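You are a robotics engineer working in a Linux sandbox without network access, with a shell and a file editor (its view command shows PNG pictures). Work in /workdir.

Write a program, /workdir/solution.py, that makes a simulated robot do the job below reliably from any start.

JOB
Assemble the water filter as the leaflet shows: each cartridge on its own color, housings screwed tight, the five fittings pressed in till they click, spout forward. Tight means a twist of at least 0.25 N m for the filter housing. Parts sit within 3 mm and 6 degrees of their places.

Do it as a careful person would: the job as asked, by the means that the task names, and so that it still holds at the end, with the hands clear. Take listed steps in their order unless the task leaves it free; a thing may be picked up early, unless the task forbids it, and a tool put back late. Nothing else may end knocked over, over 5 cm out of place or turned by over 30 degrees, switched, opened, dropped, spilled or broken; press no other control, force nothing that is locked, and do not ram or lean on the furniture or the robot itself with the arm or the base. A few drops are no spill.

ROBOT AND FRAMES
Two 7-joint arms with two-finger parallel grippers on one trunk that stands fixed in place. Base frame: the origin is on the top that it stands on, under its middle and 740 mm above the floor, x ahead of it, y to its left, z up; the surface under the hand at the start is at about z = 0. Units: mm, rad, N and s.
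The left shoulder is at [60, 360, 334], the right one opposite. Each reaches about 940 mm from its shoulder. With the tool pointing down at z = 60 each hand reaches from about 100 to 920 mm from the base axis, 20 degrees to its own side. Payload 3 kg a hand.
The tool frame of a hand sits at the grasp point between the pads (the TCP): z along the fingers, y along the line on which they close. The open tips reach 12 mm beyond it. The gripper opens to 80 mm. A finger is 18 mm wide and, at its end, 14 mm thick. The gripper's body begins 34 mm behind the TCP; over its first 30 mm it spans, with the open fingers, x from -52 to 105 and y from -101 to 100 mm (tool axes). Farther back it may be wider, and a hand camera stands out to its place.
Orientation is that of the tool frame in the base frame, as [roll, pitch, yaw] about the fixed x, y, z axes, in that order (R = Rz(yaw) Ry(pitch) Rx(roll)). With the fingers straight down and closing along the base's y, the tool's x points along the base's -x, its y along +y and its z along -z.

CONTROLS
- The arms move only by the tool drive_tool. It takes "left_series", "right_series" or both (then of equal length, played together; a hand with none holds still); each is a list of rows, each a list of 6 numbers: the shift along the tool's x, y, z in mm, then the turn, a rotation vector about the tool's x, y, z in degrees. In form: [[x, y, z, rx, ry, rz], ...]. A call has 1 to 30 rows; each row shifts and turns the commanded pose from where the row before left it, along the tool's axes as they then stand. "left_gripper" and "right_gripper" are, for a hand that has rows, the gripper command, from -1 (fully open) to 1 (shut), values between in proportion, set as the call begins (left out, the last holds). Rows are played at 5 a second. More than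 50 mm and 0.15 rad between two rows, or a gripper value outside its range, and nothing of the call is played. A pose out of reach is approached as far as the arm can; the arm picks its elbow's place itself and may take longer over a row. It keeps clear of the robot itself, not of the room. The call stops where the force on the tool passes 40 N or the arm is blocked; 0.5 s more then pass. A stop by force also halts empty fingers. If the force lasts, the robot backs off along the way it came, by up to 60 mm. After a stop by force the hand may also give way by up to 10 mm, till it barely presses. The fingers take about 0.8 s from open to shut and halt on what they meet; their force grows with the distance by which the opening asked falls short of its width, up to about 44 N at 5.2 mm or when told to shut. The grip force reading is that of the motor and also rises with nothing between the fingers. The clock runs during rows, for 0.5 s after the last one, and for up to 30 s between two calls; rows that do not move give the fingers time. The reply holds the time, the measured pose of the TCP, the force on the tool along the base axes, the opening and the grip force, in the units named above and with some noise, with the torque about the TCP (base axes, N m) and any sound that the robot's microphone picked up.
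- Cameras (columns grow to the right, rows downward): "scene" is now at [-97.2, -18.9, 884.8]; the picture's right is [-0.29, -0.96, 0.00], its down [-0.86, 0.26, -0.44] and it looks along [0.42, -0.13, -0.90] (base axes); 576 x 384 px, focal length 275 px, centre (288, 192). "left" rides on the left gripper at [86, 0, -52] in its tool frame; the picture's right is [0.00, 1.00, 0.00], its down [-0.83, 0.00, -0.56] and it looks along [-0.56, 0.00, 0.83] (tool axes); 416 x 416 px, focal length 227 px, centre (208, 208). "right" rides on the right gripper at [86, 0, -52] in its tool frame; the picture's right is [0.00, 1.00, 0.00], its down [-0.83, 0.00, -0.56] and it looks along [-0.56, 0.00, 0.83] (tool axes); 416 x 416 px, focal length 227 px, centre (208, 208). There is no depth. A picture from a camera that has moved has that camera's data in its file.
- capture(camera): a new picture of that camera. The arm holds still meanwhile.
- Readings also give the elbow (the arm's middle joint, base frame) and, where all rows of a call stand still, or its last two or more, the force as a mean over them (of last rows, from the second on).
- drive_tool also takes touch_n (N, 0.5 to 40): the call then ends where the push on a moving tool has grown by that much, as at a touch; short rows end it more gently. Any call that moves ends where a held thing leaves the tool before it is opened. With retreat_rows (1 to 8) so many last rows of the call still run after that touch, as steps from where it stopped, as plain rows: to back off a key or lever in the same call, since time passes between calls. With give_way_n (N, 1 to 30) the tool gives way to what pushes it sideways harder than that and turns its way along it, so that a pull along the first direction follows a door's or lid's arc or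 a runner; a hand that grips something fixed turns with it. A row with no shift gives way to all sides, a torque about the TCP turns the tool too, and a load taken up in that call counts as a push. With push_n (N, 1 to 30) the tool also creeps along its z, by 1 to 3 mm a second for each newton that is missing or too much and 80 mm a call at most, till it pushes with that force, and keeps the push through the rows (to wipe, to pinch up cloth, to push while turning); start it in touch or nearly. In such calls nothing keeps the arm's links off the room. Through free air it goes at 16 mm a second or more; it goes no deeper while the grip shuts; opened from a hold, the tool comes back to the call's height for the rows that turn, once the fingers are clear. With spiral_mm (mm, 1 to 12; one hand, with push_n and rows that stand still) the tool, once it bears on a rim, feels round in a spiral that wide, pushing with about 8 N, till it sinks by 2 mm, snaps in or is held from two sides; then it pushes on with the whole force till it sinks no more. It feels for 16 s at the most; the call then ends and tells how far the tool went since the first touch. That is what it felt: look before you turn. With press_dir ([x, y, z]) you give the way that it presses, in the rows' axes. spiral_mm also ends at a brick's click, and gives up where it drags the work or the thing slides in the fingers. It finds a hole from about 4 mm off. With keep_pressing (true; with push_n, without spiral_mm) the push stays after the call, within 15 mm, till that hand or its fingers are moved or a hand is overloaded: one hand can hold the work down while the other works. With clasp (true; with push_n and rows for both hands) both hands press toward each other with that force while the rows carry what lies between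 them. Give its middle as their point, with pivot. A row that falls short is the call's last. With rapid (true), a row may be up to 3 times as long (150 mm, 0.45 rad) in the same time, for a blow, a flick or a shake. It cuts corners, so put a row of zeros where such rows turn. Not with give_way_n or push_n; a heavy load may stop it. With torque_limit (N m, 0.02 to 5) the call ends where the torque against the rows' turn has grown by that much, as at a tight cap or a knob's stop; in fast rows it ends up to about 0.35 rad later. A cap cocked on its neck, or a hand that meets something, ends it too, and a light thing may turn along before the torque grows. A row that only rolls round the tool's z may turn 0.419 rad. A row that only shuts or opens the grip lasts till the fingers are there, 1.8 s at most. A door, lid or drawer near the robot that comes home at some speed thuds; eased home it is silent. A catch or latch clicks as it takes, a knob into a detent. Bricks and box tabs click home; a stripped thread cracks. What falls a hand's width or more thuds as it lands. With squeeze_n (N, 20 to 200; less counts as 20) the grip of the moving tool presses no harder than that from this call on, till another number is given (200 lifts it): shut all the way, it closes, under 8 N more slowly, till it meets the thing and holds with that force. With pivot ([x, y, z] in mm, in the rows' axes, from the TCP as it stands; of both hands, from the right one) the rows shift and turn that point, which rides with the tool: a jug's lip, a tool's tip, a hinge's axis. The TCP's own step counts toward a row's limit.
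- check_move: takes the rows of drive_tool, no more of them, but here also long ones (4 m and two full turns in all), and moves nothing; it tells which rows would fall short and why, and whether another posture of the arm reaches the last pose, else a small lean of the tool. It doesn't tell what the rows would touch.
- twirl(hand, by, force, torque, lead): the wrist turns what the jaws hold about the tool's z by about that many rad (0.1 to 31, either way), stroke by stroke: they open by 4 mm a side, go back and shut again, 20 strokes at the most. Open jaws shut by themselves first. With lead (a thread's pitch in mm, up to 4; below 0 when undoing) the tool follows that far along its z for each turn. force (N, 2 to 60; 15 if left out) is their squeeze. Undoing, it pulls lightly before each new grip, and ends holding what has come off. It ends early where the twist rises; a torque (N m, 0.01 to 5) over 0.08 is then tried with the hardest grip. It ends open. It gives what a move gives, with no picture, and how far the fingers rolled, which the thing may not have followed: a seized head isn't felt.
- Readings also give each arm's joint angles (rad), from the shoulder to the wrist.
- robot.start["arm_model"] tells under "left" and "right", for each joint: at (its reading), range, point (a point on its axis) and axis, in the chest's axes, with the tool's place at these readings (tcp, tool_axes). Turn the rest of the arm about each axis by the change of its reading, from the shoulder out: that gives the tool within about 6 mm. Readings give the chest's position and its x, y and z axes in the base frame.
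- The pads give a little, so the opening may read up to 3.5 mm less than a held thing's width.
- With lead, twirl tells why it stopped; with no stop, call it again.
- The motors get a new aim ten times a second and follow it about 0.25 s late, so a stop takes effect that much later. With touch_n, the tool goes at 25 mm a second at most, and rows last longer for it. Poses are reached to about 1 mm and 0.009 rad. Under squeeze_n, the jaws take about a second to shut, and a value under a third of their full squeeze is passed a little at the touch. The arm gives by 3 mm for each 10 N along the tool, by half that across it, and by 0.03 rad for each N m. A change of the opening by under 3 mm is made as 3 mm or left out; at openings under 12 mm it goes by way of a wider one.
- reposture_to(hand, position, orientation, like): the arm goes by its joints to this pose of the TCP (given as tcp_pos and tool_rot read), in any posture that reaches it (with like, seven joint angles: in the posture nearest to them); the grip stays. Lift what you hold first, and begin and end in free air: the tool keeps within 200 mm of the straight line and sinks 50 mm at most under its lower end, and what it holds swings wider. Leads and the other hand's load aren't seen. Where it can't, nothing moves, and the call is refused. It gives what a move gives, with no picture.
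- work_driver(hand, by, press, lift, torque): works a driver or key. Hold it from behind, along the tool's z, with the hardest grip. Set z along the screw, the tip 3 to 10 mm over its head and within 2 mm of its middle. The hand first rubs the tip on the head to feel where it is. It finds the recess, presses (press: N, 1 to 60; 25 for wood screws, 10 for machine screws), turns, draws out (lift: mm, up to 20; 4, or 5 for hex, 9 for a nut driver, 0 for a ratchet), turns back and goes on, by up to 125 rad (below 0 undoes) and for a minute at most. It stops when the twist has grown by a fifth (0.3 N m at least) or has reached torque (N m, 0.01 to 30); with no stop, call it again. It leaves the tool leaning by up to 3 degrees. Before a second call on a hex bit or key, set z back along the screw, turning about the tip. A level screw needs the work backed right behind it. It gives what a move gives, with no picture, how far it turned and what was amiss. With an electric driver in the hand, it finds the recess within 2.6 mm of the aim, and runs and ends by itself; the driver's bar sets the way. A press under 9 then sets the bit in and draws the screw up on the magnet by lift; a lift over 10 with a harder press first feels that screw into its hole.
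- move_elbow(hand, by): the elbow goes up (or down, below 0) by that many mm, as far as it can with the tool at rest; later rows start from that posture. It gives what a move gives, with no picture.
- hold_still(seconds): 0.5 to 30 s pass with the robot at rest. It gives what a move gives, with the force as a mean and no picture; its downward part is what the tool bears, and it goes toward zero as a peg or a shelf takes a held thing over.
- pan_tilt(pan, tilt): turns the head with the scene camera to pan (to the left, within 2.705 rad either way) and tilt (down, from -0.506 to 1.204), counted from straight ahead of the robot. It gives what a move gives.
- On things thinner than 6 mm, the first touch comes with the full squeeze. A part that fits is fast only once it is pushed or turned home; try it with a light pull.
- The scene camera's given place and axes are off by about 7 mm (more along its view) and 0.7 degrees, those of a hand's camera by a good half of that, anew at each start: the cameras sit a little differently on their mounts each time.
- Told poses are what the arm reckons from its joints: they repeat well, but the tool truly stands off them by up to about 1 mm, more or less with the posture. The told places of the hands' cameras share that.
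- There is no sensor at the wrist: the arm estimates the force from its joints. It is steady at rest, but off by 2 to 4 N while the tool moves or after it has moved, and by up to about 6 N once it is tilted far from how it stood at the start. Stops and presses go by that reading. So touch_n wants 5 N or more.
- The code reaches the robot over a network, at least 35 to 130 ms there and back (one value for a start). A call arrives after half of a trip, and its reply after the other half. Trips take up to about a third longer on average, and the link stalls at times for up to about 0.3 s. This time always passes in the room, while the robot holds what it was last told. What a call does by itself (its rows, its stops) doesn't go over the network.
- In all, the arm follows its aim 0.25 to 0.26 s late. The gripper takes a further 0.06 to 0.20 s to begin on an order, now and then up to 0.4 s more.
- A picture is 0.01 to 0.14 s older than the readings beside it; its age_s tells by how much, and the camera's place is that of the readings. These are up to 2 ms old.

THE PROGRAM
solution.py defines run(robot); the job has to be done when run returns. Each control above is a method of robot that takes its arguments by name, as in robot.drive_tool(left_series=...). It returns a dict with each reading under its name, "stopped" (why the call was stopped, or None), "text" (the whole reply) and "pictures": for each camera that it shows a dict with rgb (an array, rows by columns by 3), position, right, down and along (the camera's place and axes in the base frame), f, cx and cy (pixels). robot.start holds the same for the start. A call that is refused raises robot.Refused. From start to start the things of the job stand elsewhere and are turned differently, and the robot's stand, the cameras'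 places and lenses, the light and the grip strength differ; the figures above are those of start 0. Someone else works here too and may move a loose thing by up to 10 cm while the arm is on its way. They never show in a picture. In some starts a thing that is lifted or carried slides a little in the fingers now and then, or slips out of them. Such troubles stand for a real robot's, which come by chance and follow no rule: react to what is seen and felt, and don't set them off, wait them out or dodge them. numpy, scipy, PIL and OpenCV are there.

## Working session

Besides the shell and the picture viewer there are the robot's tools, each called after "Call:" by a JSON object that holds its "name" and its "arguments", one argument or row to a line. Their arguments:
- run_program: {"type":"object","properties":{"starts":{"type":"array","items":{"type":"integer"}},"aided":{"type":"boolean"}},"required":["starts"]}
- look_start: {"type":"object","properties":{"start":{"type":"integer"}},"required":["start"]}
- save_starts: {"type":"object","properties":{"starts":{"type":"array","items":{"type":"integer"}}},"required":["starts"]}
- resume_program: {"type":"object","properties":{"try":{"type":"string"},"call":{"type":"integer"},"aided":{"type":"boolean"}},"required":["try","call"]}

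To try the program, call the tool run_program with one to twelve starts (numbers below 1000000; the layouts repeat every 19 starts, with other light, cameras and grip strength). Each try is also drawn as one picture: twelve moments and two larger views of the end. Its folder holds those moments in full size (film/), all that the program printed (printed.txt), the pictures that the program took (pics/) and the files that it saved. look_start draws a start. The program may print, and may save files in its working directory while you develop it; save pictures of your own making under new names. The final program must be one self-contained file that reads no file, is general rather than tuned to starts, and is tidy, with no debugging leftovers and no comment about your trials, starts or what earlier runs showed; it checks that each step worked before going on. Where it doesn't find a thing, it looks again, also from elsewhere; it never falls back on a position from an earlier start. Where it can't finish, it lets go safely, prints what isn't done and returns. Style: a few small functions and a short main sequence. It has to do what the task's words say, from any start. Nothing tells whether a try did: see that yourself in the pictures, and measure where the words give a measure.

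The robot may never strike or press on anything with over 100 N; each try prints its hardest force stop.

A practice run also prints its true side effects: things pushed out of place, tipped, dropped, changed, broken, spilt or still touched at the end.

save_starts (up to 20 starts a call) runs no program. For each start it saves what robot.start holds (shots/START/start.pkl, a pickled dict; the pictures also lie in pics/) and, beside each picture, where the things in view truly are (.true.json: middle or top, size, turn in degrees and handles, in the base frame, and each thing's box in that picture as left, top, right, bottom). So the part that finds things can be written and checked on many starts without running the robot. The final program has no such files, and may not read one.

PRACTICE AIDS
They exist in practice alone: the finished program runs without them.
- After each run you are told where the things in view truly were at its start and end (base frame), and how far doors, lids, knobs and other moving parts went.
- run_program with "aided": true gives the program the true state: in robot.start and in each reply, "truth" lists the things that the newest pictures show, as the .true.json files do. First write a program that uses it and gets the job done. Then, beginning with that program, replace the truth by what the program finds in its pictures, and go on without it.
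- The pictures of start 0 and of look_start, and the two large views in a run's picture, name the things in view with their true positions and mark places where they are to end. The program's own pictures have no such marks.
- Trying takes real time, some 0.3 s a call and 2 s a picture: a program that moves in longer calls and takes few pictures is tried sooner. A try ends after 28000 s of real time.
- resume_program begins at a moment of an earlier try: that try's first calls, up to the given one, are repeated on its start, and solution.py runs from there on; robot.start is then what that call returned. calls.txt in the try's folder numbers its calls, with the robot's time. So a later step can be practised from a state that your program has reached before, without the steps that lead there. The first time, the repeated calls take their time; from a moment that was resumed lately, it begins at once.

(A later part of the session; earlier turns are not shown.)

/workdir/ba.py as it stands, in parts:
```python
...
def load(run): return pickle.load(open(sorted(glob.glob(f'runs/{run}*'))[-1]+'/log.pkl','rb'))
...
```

View /workdir/v/a.png

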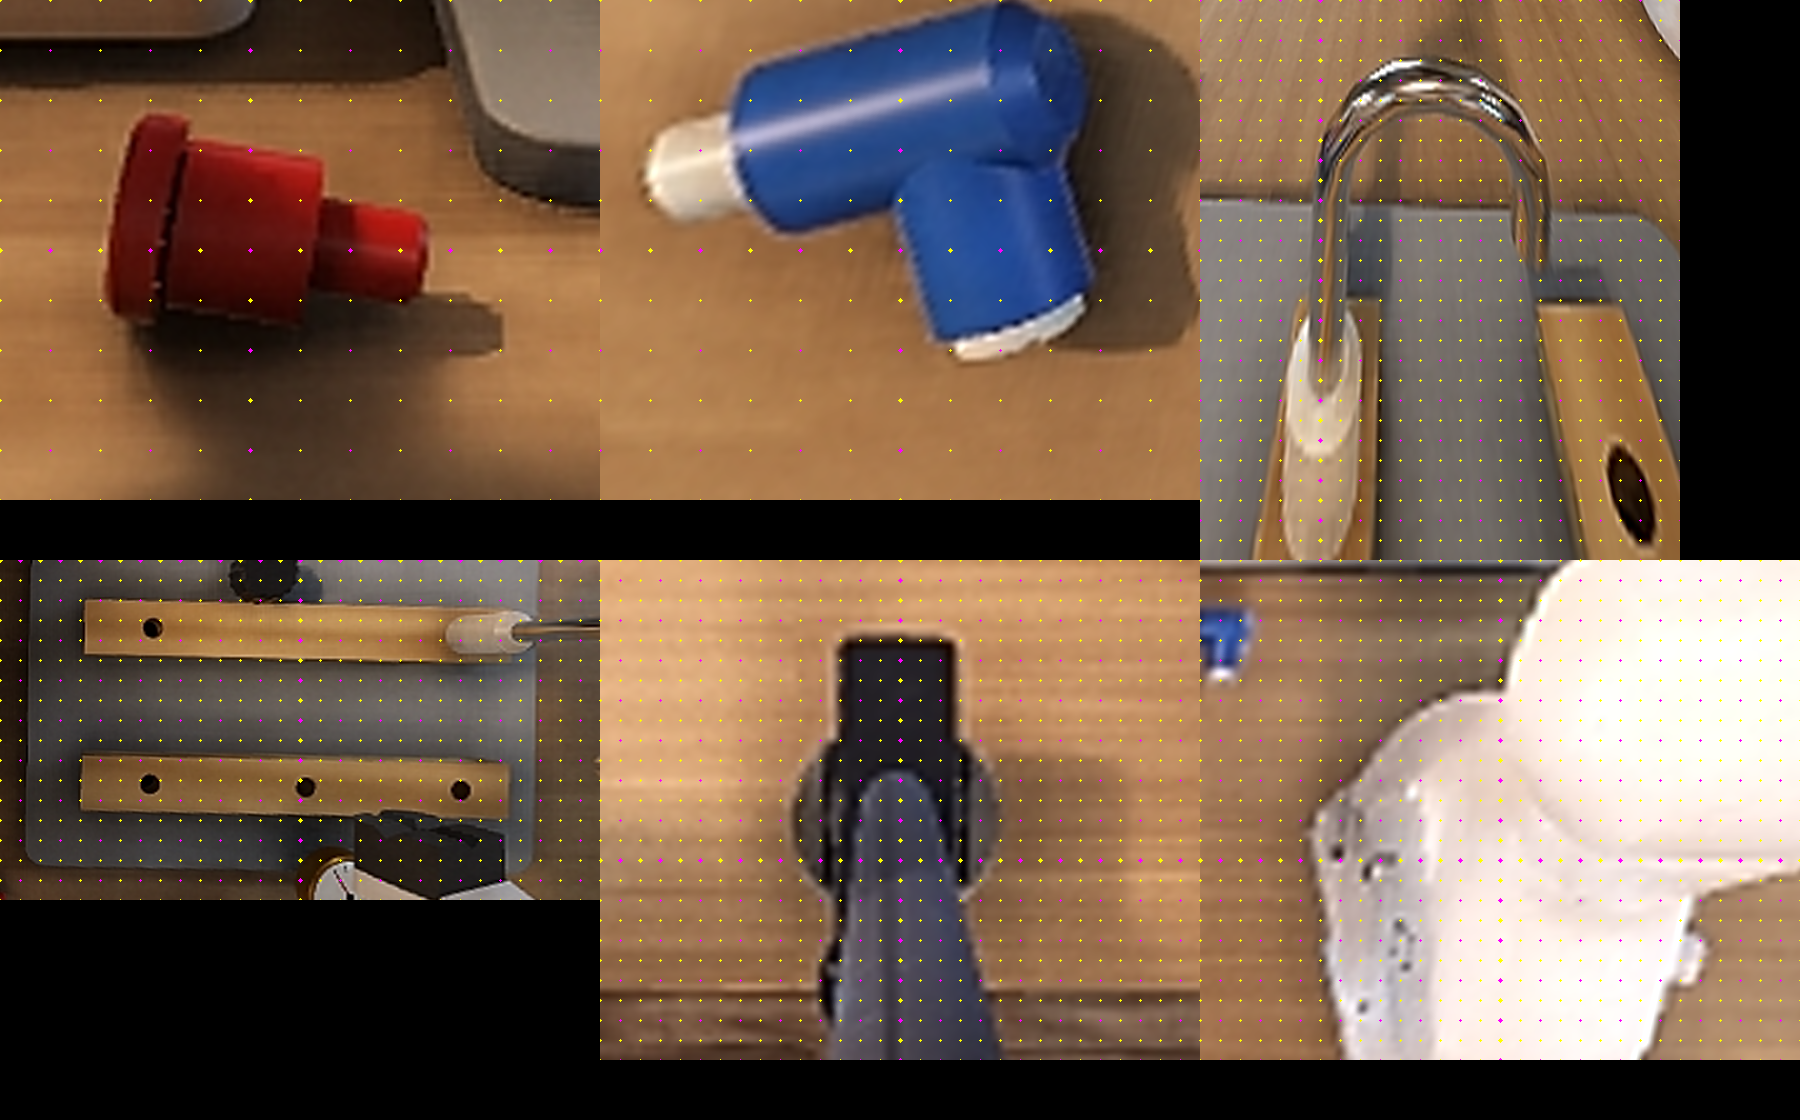

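View /workdir/v/b.png

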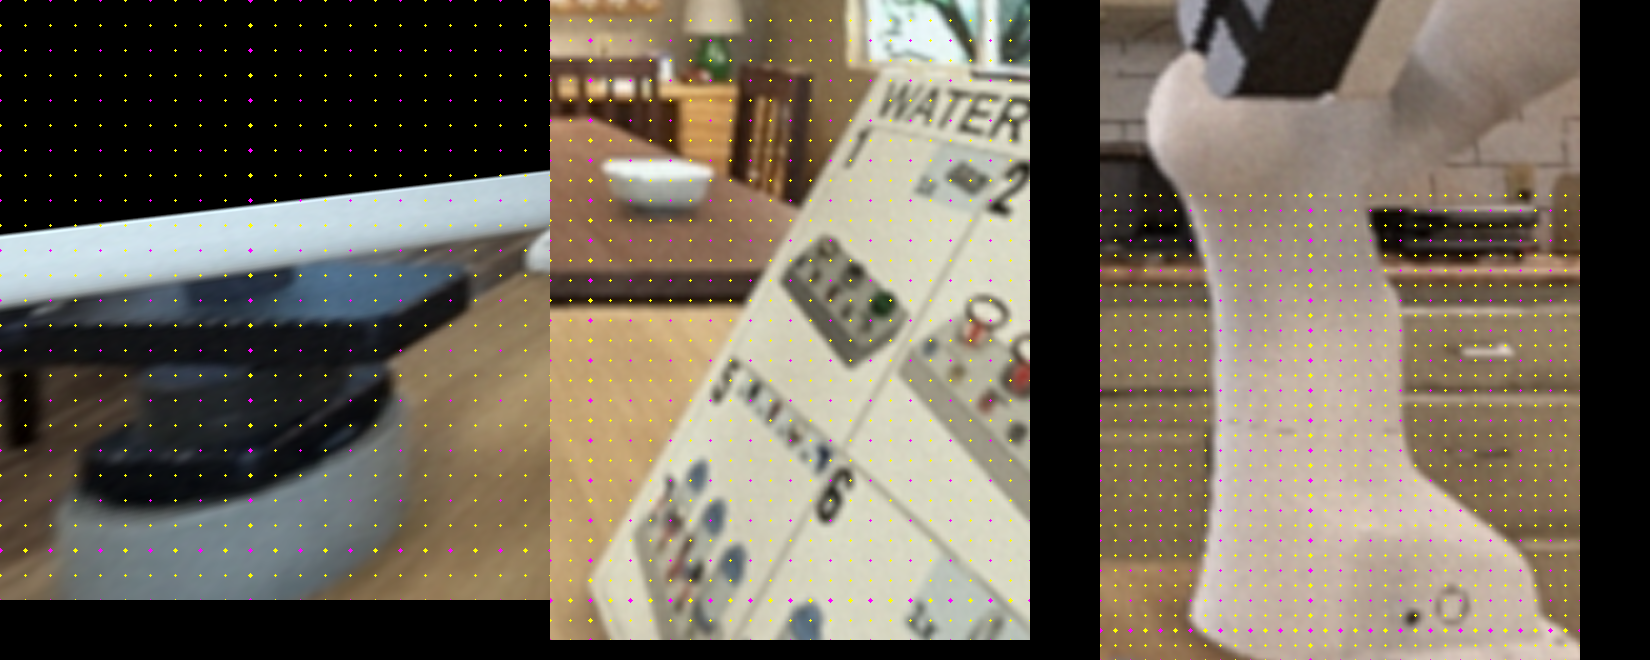

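```bash
cd /workdir; cat > src/a_geom.py <<'EOF'
"""Assembles the water filter in the leaflet's order: seal rings, cartridges, housings, fittings, spout.

Every thing has a model made of boxes and cylinders. The models are fitted to the hand cameras'
pictures, and the same models tell which grasps and arm paths are free. Units: mm, rad, N.
"""
from collections import namedtuple

import cv2
import numpy as np
from scipy.ndimage import maximum_filter
from scipy.sparse.csgraph import dijkstra
from scipy.spatial.transform import Rotation

DEG = np.pi / 180
RNG = np.random.default_rng(0)


class Setback(Exception):
    """A step did not work out; the part is looked for again and the step is planned anew."""


# ---------------------------------------------------------------- geometry

def turn(axis, angle):
    """4x4 rotations about 'x', 'y' or 'z', for one angle or an array of them."""
    i, j = {"x": (1, 2), "y": (2, 0), "z": (0, 1)}[axis]
    T = np.zeros(np.shape(angle) + (4, 4)) + np.eye(4)
    T[..., i, i] = T[..., j, j] = np.cos(angle)
    T[..., j, i] = np.sin(angle)
    T[..., i, j] = -np.sin(angle)
    return T


def shift(x=0.0, y=0.0, z=0.0):
    """4x4 translations, for numbers or arrays."""
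    xyz = np.stack(np.broadcast_arrays(x, y, z), -1)
    T = np.zeros(xyz.shape[:-1] + (4, 4)) + np.eye(4)
    T[..., :3, 3] = xyz
    return T


def small_motion(step):
    """The 4x4 matrix of a shift (step[:3]) and a rotation vector (step[3:])."""
    T = shift(*step[:3])
    T[:3, :3] = Rotation.from_rotvec(step[3:]).as_matrix()
    return T


def difference(a, b):
    """Shift and rotation vector that lead from pose a to pose b, in a's axes."""
    T = inv(a) @ b
    return np.r_[T[:3, 3], Rotation.from_matrix(T[:3, :3]).as_rotvec()]


def apply(T, points):
    return points @ np.swapaxes(T[..., :3, :3], -1, -2) + T[..., None, :3, 3]


def lean(T):
    """Angle between a pose's z and the vertical."""
    return np.arccos(np.clip(T[..., 2, 2], -1, 1))


def heading(T):
    return np.arctan2(T[1, 0], T[0, 0])


def norm(v):
    return np.linalg.norm(v, axis=-1)


def circle(n):
    return np.arange(n) * 2 * np.pi / n


inv = np.linalg.inv
Piece = namedtuple("Piece", "frame half round paint layer")


def box(x, y, z, paint=None, layer=1, frame=np.eye(4)):
    """A box over the three ranges. Pieces on a higher layer are drawn over those on a lower one."""
    span = np.array([x, y, z], float)
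    return Piece(frame @ shift(*span.mean(1)), np.ptp(span, axis=1) / 2, False, paint, layer)


def rod(diameter, z, paint=None, layer=1, frame=np.eye(4)):
    """A cylinder along z."""
    r = diameter / 2
    return box((-r, r), (-r, r), z, paint, layer, frame)._replace(round=True)


def hoop(inner, outer, z, paint, layer=1, frame=np.eye(4)):
    """A tube's wall between two diameters, as a circle of small boxes."""
    side = outer / 2 * np.tan(np.pi / 24)
    return [box((inner / 2, outer / 2), (-side, side), z, paint, layer, frame @ turn("z", a)) for a in circle(24)]


def corners(piece):
    """Points whose convex hull is the piece."""
    flat = np.c_[np.cos(circle(32)), np.sin(circle(32))] if piece.round else [(1, 1), (1, -1), (-1, -1), (-1, 1)]
    unit = np.vstack([np.c_[flat, np.full(len(flat), z)] for z in (-1, 1)])
    return apply(piece.frame, unit * piece.half)


def depth_outside(piece, points):
    """Signed distance of points (in the model's frame) from the piece."""
    p = np.abs((points - piece.frame[:3, 3]) @ piece.frame[:3, :3])
    d = np.stack([norm(p[..., :2]), p[..., 2]], -1) - piece.half[1:] if piece.round else p - piece.half
    return norm(np.maximum(d, 0)) + np.minimum(d.max(-1), 0)


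class Model:
    """The shape of a thing: painted pieces for the cameras, and the hull that the hands keep off."""

    def __init__(self, pieces, hull=None):
        self.hull = hull or pieces
        self.pieces = [p for p in pieces if p.paint]
        self.corners = [corners(p) for p in self.pieces]
        self.points = np.vstack([corners(p) for p in self.hull])
        self.low, self.high = self.points.min(0), self.points.max(0)
        self.middle = (self.low + self.high) / 2
        self.radius = norm(self.points - self.middle).max()

    def distance(self, pose, balls, limit=40.0):
        """How far balls (..., 4: centre and radius) are from the thing at this pose, up to limit."""
        result = np.full(balls.shape[:-1], limit)
        local = (balls[..., :3] - pose[:3, 3]) @ pose[:3, :3]
        near = np.maximum(self.low - local, local - self.high).max(-1) < balls[..., 3] + limit
        if near.any():
            local, radii = local[near], balls[..., 3][near]
            result[near] = np.minimum(limit, np.min([depth_outside(p, local) for p in self.hull], 0) - radii)
        return result


def move_balls(T, balls):
    centres = apply(T, balls[:, :3])
    return np.concatenate([centres, np.broadcast_to(balls[:, 3:], centres.shape[:-1] + (1,))], -1)


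def ball_grid(xs, ys, zs, radius):
    return np.array([(x, y, z, radius) for x in xs for y in ys for z in zs], float)


EOF
cat > src/c_kin.py <<'EOF'
# ---------------------------------------------------------------- the arms and hands
# Figures are those of the right arm, stretched straight up, from its shoulder; the left is its mirror image.

JOINT_AXES = "zyzyzyz"
JOINT_POINTS = np.array([(0, 0, 0), (0, 0, 0), (0, 0, 316), (82.5, 0, 316), (0, 0, 700), (0, 0, 700), (-88, 0, 807)])
TOOL_AT_ZERO = shift(-88, 0, 907)
JOINT_LOW = np.array([-2.862, -1.727, -2.862, 0.105, -2.862, -0.575, -3.647])
JOINT_HIGH = np.array([2.862, 1.727, 2.862, 3.036, 2.862, 3.124, 2.076])
JOINT_WEIGHT = np.array([1.2, 1.2, 1.0, 1.0, 0.7, 0.7, 0.5])
PARKED = np.array([-0.9, -0.35, 0.0, 1.75, 0.0, 1.6, -0.4])
LINK_BALLS = {
    1: [(0, 55, 0, 62), (0, -55, 0, 62), (0, 0, 100, 62), (0, 0, 170, 60)],
    2: [(0, 0, 235, 60), (45, 25, 285, 60), (82, 55, 316, 56)],
    3: [(82, -55, 316, 56), (45, -25, 350, 60), (0, 0, 410, 60)],
    4: [(0, 0, 470, 58), (0, 35, 520, 52), (0, 70, 570, 42), (0, 85, 620, 38), (0, 65, 665, 50), (0, 65, 700, 58)],
    5: [(0, 0, 700, 52), (-45, 0, 700, 52), (-88, 0, 680, 50), (-88, 0, 725, 48)],
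    6: [(-88, 0, 760, 48), (-88, 0, 785, 47), (-88, -65, 775, 30)],
}
LINK_BALLS = {link: np.array(balls, float) for link, balls in LINK_BALLS.items()}
PALM_BALLS = np.vstack([
    ball_grid((-13, 13), np.linspace(-94, 94, 17), [-41], 8), ball_grid((-14, 14), np.linspace(-85, 85, 9), [-62], 18),
    ball_grid([0], np.linspace(-72, 72, 7), [-88], 32), ball_grid((-46, -36), (-14, 0, 14), (-46, -61, -76), 9),
    [(90, 0, -61, 20), (92, 9, -55, 10), (92, -9, -55, 10), (65, 0, -69, 13), (45, 0, -76, 13)]])
CAMERA_MOUNT = shift(86, 0, -52) @ turn("y", -34.2 * DEG) @ turn("z", np.pi / 2)
DOWN = turn("y", np.pi)


def finger_pieces(opening):
    """The two fingers, each as its tip, its slanted middle and its root."""
    y = opening / 2
    return [box((-9.5, 9.5), (y + a, y + b), z, "hand", frame=turn("z", side)) for side in (0, np.pi)
            for a, b, z in ((0, 14, (-9, 12)), (6, 22, (-22, -9)), (10, 27, (-40, -22)))]


def hand_balls(opening):
    """Balls and points that outline the hand at this opening, in the tool's frame."""
    y = opening / 2
    finger = np.vstack([ball_grid((-9, 0, 9), (y, y + 7, y + 14), (12, 5, -2, -9), 0),
                        ball_grid((-4, 4), [y + 14], [-17], 8), ball_grid((-3, 3), [y + 18], [-28], 9)])
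    return np.vstack([finger, finger * (1, -1, 1, 1), PALM_BALLS])


def body_balls(model):
    """Balls that fill a model, for when it is carried."""
    balls = []
    for piece in model.hull:
        r, h = max(piece.half[:2]), piece.half[2]
        along = np.linspace(-1, 1, int(2 * h / r) + 2) * max(h - 0.6 * r, 0)
        balls.append(move_balls(piece.frame, ball_grid([0], [0], along, 1.15 * r)))
    return np.vstack(balls)


class Kinematics:
    """Forward and inverse kinematics of one arm, for many postures at once."""

    def __init__(self, side):
        self.mirror = np.diag([1.0, -1.0 if side == "left" else 1.0, 1.0, 1.0])
        self.shoulder = self.mirror @ shift(60, -360, 334)

    def links(self, q):
        frames, T = [], self.shoulder
        for j, (axis, point) in enumerate(zip(JOINT_AXES, JOINT_POINTS)):
            step = turn(axis, q[..., j])
            step[..., :3, 3] = point - step[..., :3, :3] @ point
            T = T @ step
            frames.append(T)
        return frames

    def tool(self, q):
        return self.links(q)[-1] @ TOOL_AT_ZERO @ self.mirror

    def balls(self, q, hand):
        """Balls round the links and round the hand (given in the tool's frame), in the base frame."""
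        frames = self.links(q)
        arm = np.concatenate([move_balls(frames[link], balls) for link, balls in LINK_BALLS.items()], -2)
        return arm, move_balls(frames[-1] @ TOOL_AT_ZERO @ self.mirror, hand)

    def postures(self, pose, spare=0.14):
        """Postures that reach a tool pose and stay off the joints' limits, swept over the last joint."""
        T = inv(self.shoulder) @ pose @ self.mirror
        q7 = np.tile(np.arange(JOINT_LOW[6] + spare, JOINT_HIGH[6] - spare, 0.04), 2)
        R6 = T[:3, :3] @ turn("z", -q7)[:, :3, :3]
        v = -np.einsum("nji,nj->ni", R6, T[:3, 3] + R6 @ (88, 0, -207))
        upper, fore = np.hypot(82.5, 316), np.hypot(82.5, 384)
        with np.errstate(invalid="ignore"):
            q4 = np.arccos(((v ** 2).sum(1) - upper ** 2 - fore ** 2) / (2 * upper * fore))
            q4 += np.arctan2(82.5, 316) + np.arctan2(82.5, 384)
            u = turn("y", -q4)[:, :3, :3] @ (-82.5, 0, -316) + (82.5, 0, -384)
            branch = np.repeat([1, -1], len(q7) // 2)
            q6 = branch * np.arccos(u[:, 2] / np.hypot(v[:, 0], v[:, 2])) - np.arctan2(v[:, 0], v[:, 2])
        w = np.einsum("nij,nj->ni", turn("y", q6)[:, :3, :3], v)
        q5 = np.arctan2(0, u[:, 0]) - np.arctan2(w[:, 1], w[:, 0])
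        R3 = R6 @ (turn("y", -q6) @ turn("z", -q5) @ turn("y", -q4))[:, :3, :3]
        q1, q2, q3 = np.arctan2(R3[:, 1, 2], R3[:, 0, 2]), lean(R3), np.arctan2(R3[:, 2, 1], -R3[:, 2, 0])
        q = np.c_[q1, q2, q3, q4, q5, q6, q7]
        q = np.vstack([q, q * (1, -1, 1, 1, 1, 1, 1) + (np.pi, 0, np.pi, 0, 0, 0, 0)])
        centre = (JOINT_LOW + JOINT_HIGH) / 2
        q = (q - centre + np.pi) % (2 * np.pi) - np.pi + centre
        return q[(joint_room(q) > spare) & (np.abs(q[:, 2]) < 2.1)]

    def follow(self, q, poses):
        """The postures that the arm takes from q on along a row of tool poses, as far as it can reach them."""
        way, nudges = [], np.vstack([np.zeros(7), np.eye(7) * 1e-4])
        for pose in poses:
            for _ in range(5):
                T = inv(self.tool(q + nudges)) @ pose
                error = np.c_[T[:, :3, 3], 300 * Rotation.from_matrix(T[:, :3, :3]).as_rotvec()]
                if norm(error[0]) < 0.3:
                    break
                J = (error[0] - error[1:]).T / 1e-4
                q = q + J.T @ np.linalg.solve(J @ J.T + 25 * np.eye(6), error[0])
            if norm(error[0]) > 1 or joint_room(q) < 0.06:
                break
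            way.append(q)
        return np.array(way).reshape(-1, 7)


def joint_room(q):
    return np.minimum(q - JOINT_LOW, JOINT_HIGH - q).min(-1)


def effort(a, b):
    return norm((a - b) * JOINT_WEIGHT)


def strain(q):
    """How awkward a posture is: near a joint's limit, twisted, or stretched out."""
    return 6 * np.maximum(0, 0.4 - joint_room(q)) + 0.4 * q[..., 2] ** 2 + 4 * np.maximum(0, 0.95 - q[..., 3])


EOF
cat src/a_geom.py src/c_kin.py > k.py; python3 - <<'EOF'
from k import *
import pickle,time
np.set_printoptions(precision=3,suppress=True,linewidth=150)
for s in (0,5):
  d=pickle.load(open(f'shots/{s}/start.pkl','rb'))
  for h in ('left','right'):
    K=Kinematics(h);q=np.array(d[h+'_joint angles']);T=K.tool(q)
    print(T[:3,3]-d[h+'_tcp_pos'],Rotation.from_matrix(T[:3,:3]).as_euler('xyz'))
    t=time.time();Q=K.postures(T);t=time.time()-t;print(len(Q),t,np.abs(K.tool(Q)-T).max(),effort(Q,q).min())
    t=time.time();W=K.follow(q,shift(0,0,-np.arange(10,100,10))@T);print(len(W),time.time()-t)
    p=d['pictures'][h];print((T@CAMERA_MOUNT)[:3].T[:3]-np.array([p['right'],p['down'],p['along']]),(T@CAMERA_MOUNT)[:3,3]-p['position'])
    print(K.tool(PARKED)[:3,3])
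EOF
```

```text
[-0.204  0.036 -0.332] [ 3.14  -0.001 -3.141]
39 0.0005440711975097656 7.958078640513122e-13 0.03683454174911265
9 0.00231170654296875
[[ 0.001 -0.    -0.   ]
 [ 0.001 -0.    -0.001]
 [-0.001 -0.001 -0.001]] [ 0.073 -0.149 -1.205]
[339.64  712.391 613.188]
[-0.445 -0.232 -0.181] [-3.14  -0.    -3.142]
47 0.0003857612609863281 3.979039320256561e-13 0.0066425814494541005
6 0.0016925334930419922
[[ 0.001 -0.    -0.001]
 [ 0.    -0.    -0.001]
 [-0.001 -0.001 -0.   ]] [1.862 0.849 0.331]
[ 339.64  -712.391  613.188]
[-0.489 -0.552 -0.872] [-3.14  -0.001  3.141]
65 0.00036525726318359375 5.684341886080801e-13 0.06974584499314958
9 0.0022161006927490234
[[-0. -0. -0.]
 [ 0.  0. -0.]
 [-0.  0. -0.]] [-0.033 -0.466 -1.18 ]
[339.64  712.391 613.188]
[ 0.485 -0.678 -0.075] [-3.142 -0.001  3.141]
52 0.0003616809844970703 6.998845947236987e-13 0.13394609104092686
9 0.002176046371459961
[[ 0.001 -0.     0.001]
 [-0.001 -0.002  0.001]
 [ 0.001  0.001  0.001]] [ 3.015 -0.808  0.975]
[ 339.64  -712.391  613.188]
```

```bash
cd /workdir && ls && wc -l src/* && cat src/a_geom.py
```

```text
ba.py
cal_004_right.npy
cal_005_left.npy
cal_005_right.npy
e1.py
e2.py
e3.py
k.py
logm.py
mont.py
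pics
runs
shots
solution.py
src
start0
t.py
v
  143 src/a_geom.py
  130 src/c_kin.py
   60 src/exp_lib.py
  333 total
"""Assembles the water filter in the leaflet's order: seal rings, cartridges, housings, fittings, spout.

Every thing has a model made of boxes and cylinders. The models are fitted to the hand cameras'
pictures, and the same models tell which grasps and arm paths are free. Units: mm, rad, N.
"""
from collections import namedtuple

import cv2
import numpy as np
from scipy.ndimage import maximum_filter
from scipy.sparse.csgraph import dijkstra
from scipy.spatial.transform import Rotation

DEG = np.pi / 180
RNG = np.random.default_rng(0)


class Setback(Exception):
    """A step did not work out; the part is looked for again and the step is planned anew."""


# ---------------------------------------------------------------- geometry

def turn(axis, angle):
    """4x4 rotations about 'x', 'y' or 'z', for one angle or an array of them."""
    i, j = {"x": (1, 2), "y": (2, 0), "z": (0, 1)}[axis]
    T = np.zeros(np.shape(angle) + (4, 4)) + np.eye(4)
    T[..., i, i] = T[..., j, j] = np.cos(angle)
    T[..., j, i] = np.sin(angle)
    T[..., i, j] = -np.sin(angle)
    return T


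def shift(x=0.0, y=0.0, z=0.0):
    """4x4 translations, for numbers or arrays."""
    xyz = np.stack(np.broadcast_arrays(x, y, z), -1)
    T = np.zeros(xyz.shape[:-1] + (4, 4)) + np.eye(4)
    T[..., :3, 3] = xyz
    return T


def small_motion(step):
    """The 4x4 matrix of a shift (step[:3]) and a rotation vector (step[3:])."""
    T = shift(*step[:3])
    T[:3, :3] = Rotation.from_rotvec(step[3:]).as_matrix()
    return T


def difference(a, b):
    """Shift and rotation vector that lead from pose a to pose b, in a's axes."""
    T = inv(a) @ b
    return np.r_[T[:3, 3], Rotation.from_matrix(T[:3, :3]).as_rotvec()]


def apply(T, points):
    return points @ np.swapaxes(T[..., :3, :3], -1, -2) + T[..., None, :3, 3]


def lean(T):
    """Angle between a pose's z and the vertical."""
    return np.arccos(np.clip(T[..., 2, 2], -1, 1))


def heading(T):
    return np.arctan2(T[1, 0], T[0, 0])


def norm(v):
    return np.linalg.norm(v, axis=-1)


def circle(n):
    return np.arange(n) * 2 * np.pi / n


inv = np.linalg.inv
Piece = namedtuple("Piece", "frame half round paint layer")


def box(x, y, z, paint=None, layer=1, frame=np.eye(4)):
    """A box over the three ranges. Pieces on a higher layer are drawn over those on a lower one."""
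    span = np.array([x, y, z], float)
    return Piece(frame @ shift(*span.mean(1)), np.ptp(span, axis=1) / 2, False, paint, layer)


def rod(diameter, z, paint=None, layer=1, frame=np.eye(4)):
    """A cylinder along z."""
    r = diameter / 2
    return box((-r, r), (-r, r), z, paint, layer, frame)._replace(round=True)


def hoop(inner, outer, z, paint, layer=1, frame=np.eye(4)):
    """A tube's wall between two diameters, as a circle of small boxes."""
    side = outer / 2 * np.tan(np.pi / 24)
    return [box((inner / 2, outer / 2), (-side, side), z, paint, layer, frame @ turn("z", a)) for a in circle(24)]


def corners(piece):
    """Points whose convex hull is the piece."""
    flat = np.c_[np.cos(circle(32)), np.sin(circle(32))] if piece.round else [(1, 1), (1, -1), (-1, -1), (-1, 1)]
    unit = np.vstack([np.c_[flat, np.full(len(flat), z)] for z in (-1, 1)])
    return apply(piece.frame, unit * piece.half)


def depth_outside(piece, points):
    """Signed distance of points (in the model's frame) from the piece."""
    p = np.abs((points - piece.frame[:3, 3]) @ piece.frame[:3, :3])
    d = np.stack([norm(p[..., :2]), p[..., 2]], -1) - piece.half[1:] if piece.round else p - piece.half
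    return norm(np.maximum(d, 0)) + np.minimum(d.max(-1), 0)


class Model:
    """The shape of a thing: painted pieces for the cameras, and the hull that the hands keep off."""

    def __init__(self, pieces, hull=None):
        self.hull = hull or pieces
        self.pieces = [p for p in pieces if p.paint]
        self.corners = [corners(p) for p in self.pieces]
        self.points = np.vstack([corners(p) for p in self.hull])
        self.low, self.high = self.points.min(0), self.points.max(0)
        self.middle = (self.low + self.high) / 2
        self.radius = norm(self.points - self.middle).max()

    def distance(self, pose, balls, limit=40.0):
        """How far balls (..., 4: centre and radius) are from the thing at this pose, up to limit."""
        result = np.full(balls.shape[:-1], limit)
        local = (balls[..., :3] - pose[:3, 3]) @ pose[:3, :3]
        near = np.maximum(self.low - local, local - self.high).max(-1) < balls[..., 3] + limit
        if near.any():
            local, radii = local[near], balls[..., 3][near]
            result[near] = np.minimum(limit, np.min([depth_outside(p, local) for p in self.hull], 0) - radii)
        return result


def move_balls(T, balls):
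    centres = apply(T, balls[:, :3])
    return np.concatenate([centres, np.broadcast_to(balls[:, 3:], centres.shape[:-1] + (1,))], -1)


def ball_grid(xs, ys, zs, radius):
    return np.array([(x, y, z, radius) for x in xs for y in ys for z in zs], float)
```

```bash
cd /workdir && cat src/c_kin.py && cat src/exp_lib.py
```

```text
# ---------------------------------------------------------------- the arms and hands
# Figures are those of the right arm, stretched straight up, from its shoulder; the left is its mirror image.

JOINT_AXES = "zyzyzyz"
JOINT_POINTS = np.array([(0, 0, 0), (0, 0, 0), (0, 0, 316), (82.5, 0, 316), (0, 0, 700), (0, 0, 700), (-88, 0, 807)])
TOOL_AT_ZERO = shift(-88, 0, 907)
JOINT_LOW = np.array([-2.862, -1.727, -2.862, 0.105, -2.862, -0.575, -3.647])
JOINT_HIGH = np.array([2.862, 1.727, 2.862, 3.036, 2.862, 3.124, 2.076])
JOINT_WEIGHT = np.array([1.2, 1.2, 1.0, 1.0, 0.7, 0.7, 0.5])
PARKED = np.array([-0.9, -0.35, 0.0, 1.75, 0.0, 1.6, -0.4])
LINK_BALLS = {
    1: [(0, 55, 0, 62), (0, -55, 0, 62), (0, 0, 100, 62), (0, 0, 170, 60)],
    2: [(0, 0, 235, 60), (45, 25, 285, 60), (82, 55, 316, 56)],
    3: [(82, -55, 316, 56), (45, -25, 350, 60), (0, 0, 410, 60)],
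    4: [(0, 0, 470, 58), (0, 35, 520, 52), (0, 70, 570, 42), (0, 85, 620, 38), (0, 65, 665, 50), (0, 65, 700, 58)],
    5: [(0, 0, 700, 52), (-45, 0, 700, 52), (-88, 0, 680, 50), (-88, 0, 725, 48)],
    6: [(-88, 0, 760, 48), (-88, 0, 785, 47), (-88, -65, 775, 30)],
}
LINK_BALLS = {link: np.array(balls, float) for link, balls in LINK_BALLS.items()}
PALM_BALLS = np.vstack([
    ball_grid((-13, 13), np.linspace(-94, 94, 17), [-41], 8), ball_grid((-14, 14), np.linspace(-85, 85, 9), [-62], 18),
    ball_grid([0], np.linspace(-72, 72, 7), [-88], 32), ball_grid((-46, -36), (-14, 0, 14), (-46, -61, -76), 9),
    [(90, 0, -61, 20), (92, 9, -55, 10), (92, -9, -55, 10), (65, 0, -69, 13), (45, 0, -76, 13)]])
CAMERA_MOUNT = shift(86, 0, -52) @ turn("y", -34.2 * DEG) @ turn("z", np.pi / 2)
DOWN = turn("y", np.pi)


def finger_pieces(opening):
    """The two fingers, each as its tip, its slanted middle and its root."""
    y = opening / 2
    return [box((-9.5, 9.5), (y + a, y + b), z, "hand", frame=turn("z", side)) for side in (0, np.pi)
            for a, b, z in ((0, 14, (-9, 12)), (6, 22, (-22, -9)), (10, 27, (-40, -22)))]


def hand_balls(opening):
    """Balls and points that outline the hand at this opening, in the tool's frame."""
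    y = opening / 2
    finger = np.vstack([ball_grid((-9, 0, 9), (y, y + 7, y + 14), (12, 5, -2, -9), 0),
                        ball_grid((-4, 4), [y + 14], [-17], 8), ball_grid((-3, 3), [y + 18], [-28], 9)])
    return np.vstack([finger, finger * (1, -1, 1, 1), PALM_BALLS])


def body_balls(model):
    """Balls that fill a model, for when it is carried."""
    balls = []
    for piece in model.hull:
        r, h = max(piece.half[:2]), piece.half[2]
        along = np.linspace(-1, 1, int(2 * h / r) + 2) * max(h - 0.6 * r, 0)
        balls.append(move_balls(piece.frame, ball_grid([0], [0], along, 1.15 * r)))
    return np.vstack(balls)


class Kinematics:
    """Forward and inverse kinematics of one arm, for many postures at once."""

    def __init__(self, side):
        self.mirror = np.diag([1.0, -1.0 if side == "left" else 1.0, 1.0, 1.0])
        self.shoulder = self.mirror @ shift(60, -360, 334)

    def links(self, q):
        frames, T = [], self.shoulder
        for j, (axis, point) in enumerate(zip(JOINT_AXES, JOINT_POINTS)):
            step = turn(axis, q[..., j])
            step[..., :3, 3] = point - step[..., :3, :3] @ point
            T = T @ step
            frames.append(T)
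        return frames

    def tool(self, q):
        return self.links(q)[-1] @ TOOL_AT_ZERO @ self.mirror

    def balls(self, q, hand):
        """Balls round the links and round the hand (given in the tool's frame), in the base frame."""
        frames = self.links(q)
        arm = np.concatenate([move_balls(frames[link], balls) for link, balls in LINK_BALLS.items()], -2)
        return arm, move_balls(frames[-1] @ TOOL_AT_ZERO @ self.mirror, hand)

    def postures(self, pose, spare=0.14):
        """Postures that reach a tool pose and stay off the joints' limits, swept over the last joint."""
        T = inv(self.shoulder) @ pose @ self.mirror
        q7 = np.tile(np.arange(JOINT_LOW[6] + spare, JOINT_HIGH[6] - spare, 0.04), 2)
        R6 = T[:3, :3] @ turn("z", -q7)[:, :3, :3]
        v = -np.einsum("nji,nj->ni", R6, T[:3, 3] + R6 @ (88, 0, -207))
        upper, fore = np.hypot(82.5, 316), np.hypot(82.5, 384)
        with np.errstate(invalid="ignore"):
            q4 = np.arccos(((v ** 2).sum(1) - upper ** 2 - fore ** 2) / (2 * upper * fore))
            q4 += np.arctan2(82.5, 316) + np.arctan2(82.5, 384)
            u = turn("y", -q4)[:, :3, :3] @ (-82.5, 0, -316) + (82.5, 0, -384)
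            branch = np.repeat([1, -1], len(q7) // 2)
            q6 = branch * np.arccos(u[:, 2] / np.hypot(v[:, 0], v[:, 2])) - np.arctan2(v[:, 0], v[:, 2])
        w = np.einsum("nij,nj->ni", turn("y", q6)[:, :3, :3], v)
        q5 = np.arctan2(0, u[:, 0]) - np.arctan2(w[:, 1], w[:, 0])
        R3 = R6 @ (turn("y", -q6) @ turn("z", -q5) @ turn("y", -q4))[:, :3, :3]
        q1, q2, q3 = np.arctan2(R3[:, 1, 2], R3[:, 0, 2]), lean(R3), np.arctan2(R3[:, 2, 1], -R3[:, 2, 0])
        q = np.c_[q1, q2, q3, q4, q5, q6, q7]
        q = np.vstack([q, q * (1, -1, 1, 1, 1, 1, 1) + (np.pi, 0, np.pi, 0, 0, 0, 0)])
        centre = (JOINT_LOW + JOINT_HIGH) / 2
        q = (q - centre + np.pi) % (2 * np.pi) - np.pi + centre
        return q[(joint_room(q) > spare) & (np.abs(q[:, 2]) < 2.1)]

    def follow(self, q, poses):
        """The postures that the arm takes from q on along a row of tool poses, as far as it can reach them."""
        way, nudges = [], np.vstack([np.zeros(7), np.eye(7) * 1e-4])
        for pose in poses:
            for _ in range(5):
                T = inv(self.tool(q + nudges)) @ pose
                error = np.c_[T[:, :3, 3], 300 * Rotation.from_matrix(T[:, :3, :3]).as_rotvec()]
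                if norm(error[0]) < 0.3:
                    break
                J = (error[0] - error[1:]).T / 1e-4
                q = q + J.T @ np.linalg.solve(J @ J.T + 25 * np.eye(6), error[0])
            if norm(error[0]) > 1 or joint_room(q) < 0.06:
                break
            way.append(q)
        return np.array(way).reshape(-1, 7)


def joint_room(q):
    return np.minimum(q - JOINT_LOW, JOINT_HIGH - q).min(-1)


def effort(a, b):
    return norm((a - b) * JOINT_WEIGHT)


def strain(q):
    """How awkward a posture is: near a joint's limit, twisted, or stretched out."""
    return 6 * np.maximum(0, 0.4 - joint_room(q)) + 0.4 * q[..., 2] ** 2 + 4 * np.maximum(0, 0.95 - q[..., 3])


import numpy as np, json, pickle, time, cv2
from scipy.spatial.transform import Rotation as Rot
np.set_printoptions(precision=2,suppress=True,linewidth=170)
def rot(ax,deg):
    if isinstance(ax,str): ax=np.eye(3)['xyz'.index(ax)]
    return Rot.from_rotvec(np.radians(deg)*np.asarray(ax,float)).as_matrix()
def Rdown(yaw=0.,tilt=0.):
    "yaw: direction away from the camera side; tilt>0: camera up"
    return rot('z',yaw)@np.diag([-1.,1,-1])@rot('y',tilt)*1 if False else rot('z',yaw)@rot('y',tilt)@np.diag([-1.,1,-1])
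class Bot:
    def __init__(s,robot):
        s.robot=robot; s.r=robot.start; s.cmd={h:s.pose(h) for h in('left','right')}; s.truth={}; s.n=0; s.log=[]
        s.note(robot.start)
    def note(s,r):
        s.lt=r.get('truth')
        if s.lt:
            s.truth={}
            for t in s.lt: s.truth.setdefault(t['name'],[]).append(t)
    def pose(s,h):
        return np.array(s.r[h+'_tcp_pos']),Rot.from_euler('xyz',s.r[h+'_tool_rot']).as_matrix()
    def call(s,name,h,show=False,**kw):
        t=time.time()
        s.r=getattr(s.robot,name)(**kw); s.note(s.r); s.n+=1
        r=s.r
        extra=[l for l in r['text'].split('\n') if not l.startswith(('left','right','time','chest','head','stops so'))]
        if show or extra: print(s.n,name,'t',r['time'],h,r[h+'_tcp_pos'],'F',r[h+'_ft_force'],'T',r[h+'_wrist_torque'],'op',r[h+'_opening'],r[h+'_grasp_force'],'q',r[h+'_joint angles'],extra,'real %.1f'%(time.time()-t))
        if name!='drive_tool' or r['stopped'] or any(k in kw for k in('push_n','give_way_n')): s.cmd[h]=s.pose(h)
        return r
    def move(s,h,p=None,R=None,step=45,grip=None,show=False,still=1,**kw):
        p0,R0=s.cmd[h]; p=p0 if p is None else np.array(p,float); R=R0 if R is None else R
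        rv=Rot.from_matrix(R0.T@R).as_rotvec()
        n=int(max(1,np.ceil(np.linalg.norm(p-p0)/step),np.ceil(np.linalg.norm(rv)/.14)))
        rows=[]
        for i in range(n):
            Ri=R0@Rot.from_rotvec(rv*i/n).as_matrix()
            rows.append([float(v) for v in list(Ri.T@(p-p0)/n)+list(np.degrees(rv/n))])
        rows+= [[0]*6]*still
        if grip is not None: kw[h+'_gripper']=1-grip/40
        s.cmd[h]=(p,R)
        while rows:
            r=s.call('drive_tool',h,show,**{h+'_series':rows[:30]},**kw); rows=rows[30:]
            if r['stopped']: break
        return r
    def rel(s,h,d,**kw): return s.move(h,s.cmd[h][0]+d,**kw)
    def grip(s,h,w,**kw): return s.move(h,grip=w,still=3,show=True,**kw)
    def repost(s,h,p,R,like=None):
        kw={} if like is None else dict(like=[float(v) for v in like])
        return s.call('reposture_to',h,True,hand=h,position=[float(v) for v in p],orientation=[float(v) for v in Rot.from_matrix(R).as_euler('xyz')],**kw)
    def cap(s,c,tag=''):
        r=s.robot.capture(camera=c); s.note(r); s.n+=1
        s.log.append(dict(tag=tag,cam=c,pic=r['pictures'][c],pose={h:s.pose(h) for h in('left','right')},truth=r.get('truth'),op={h:s.r[h+'_opening'] for h in('left','right')}))
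        return r['pictures'][c]
    def save(s): pickle.dump(s.log,open('log.pkl','wb'))
    def tell(s,*names):
        for n in s.truth:
            if any(k in n for k in names):
                for t in s.truth[n]: print('   TRUE',n,t.get('centre'),t.get('yaw'),t.get('tilt'),t.get('size'))
    def look(s,h,target,dist,yaw,tilt,tag='',off=-12):
        R=Rdown(yaw,tilt); d=R@rot('y',-off)@np.array([-.56,0,.83])
        s.move(h,np.array(target)-d*dist-R@[86,0,-52],R,still=2); return s.cap(h,tag)
```

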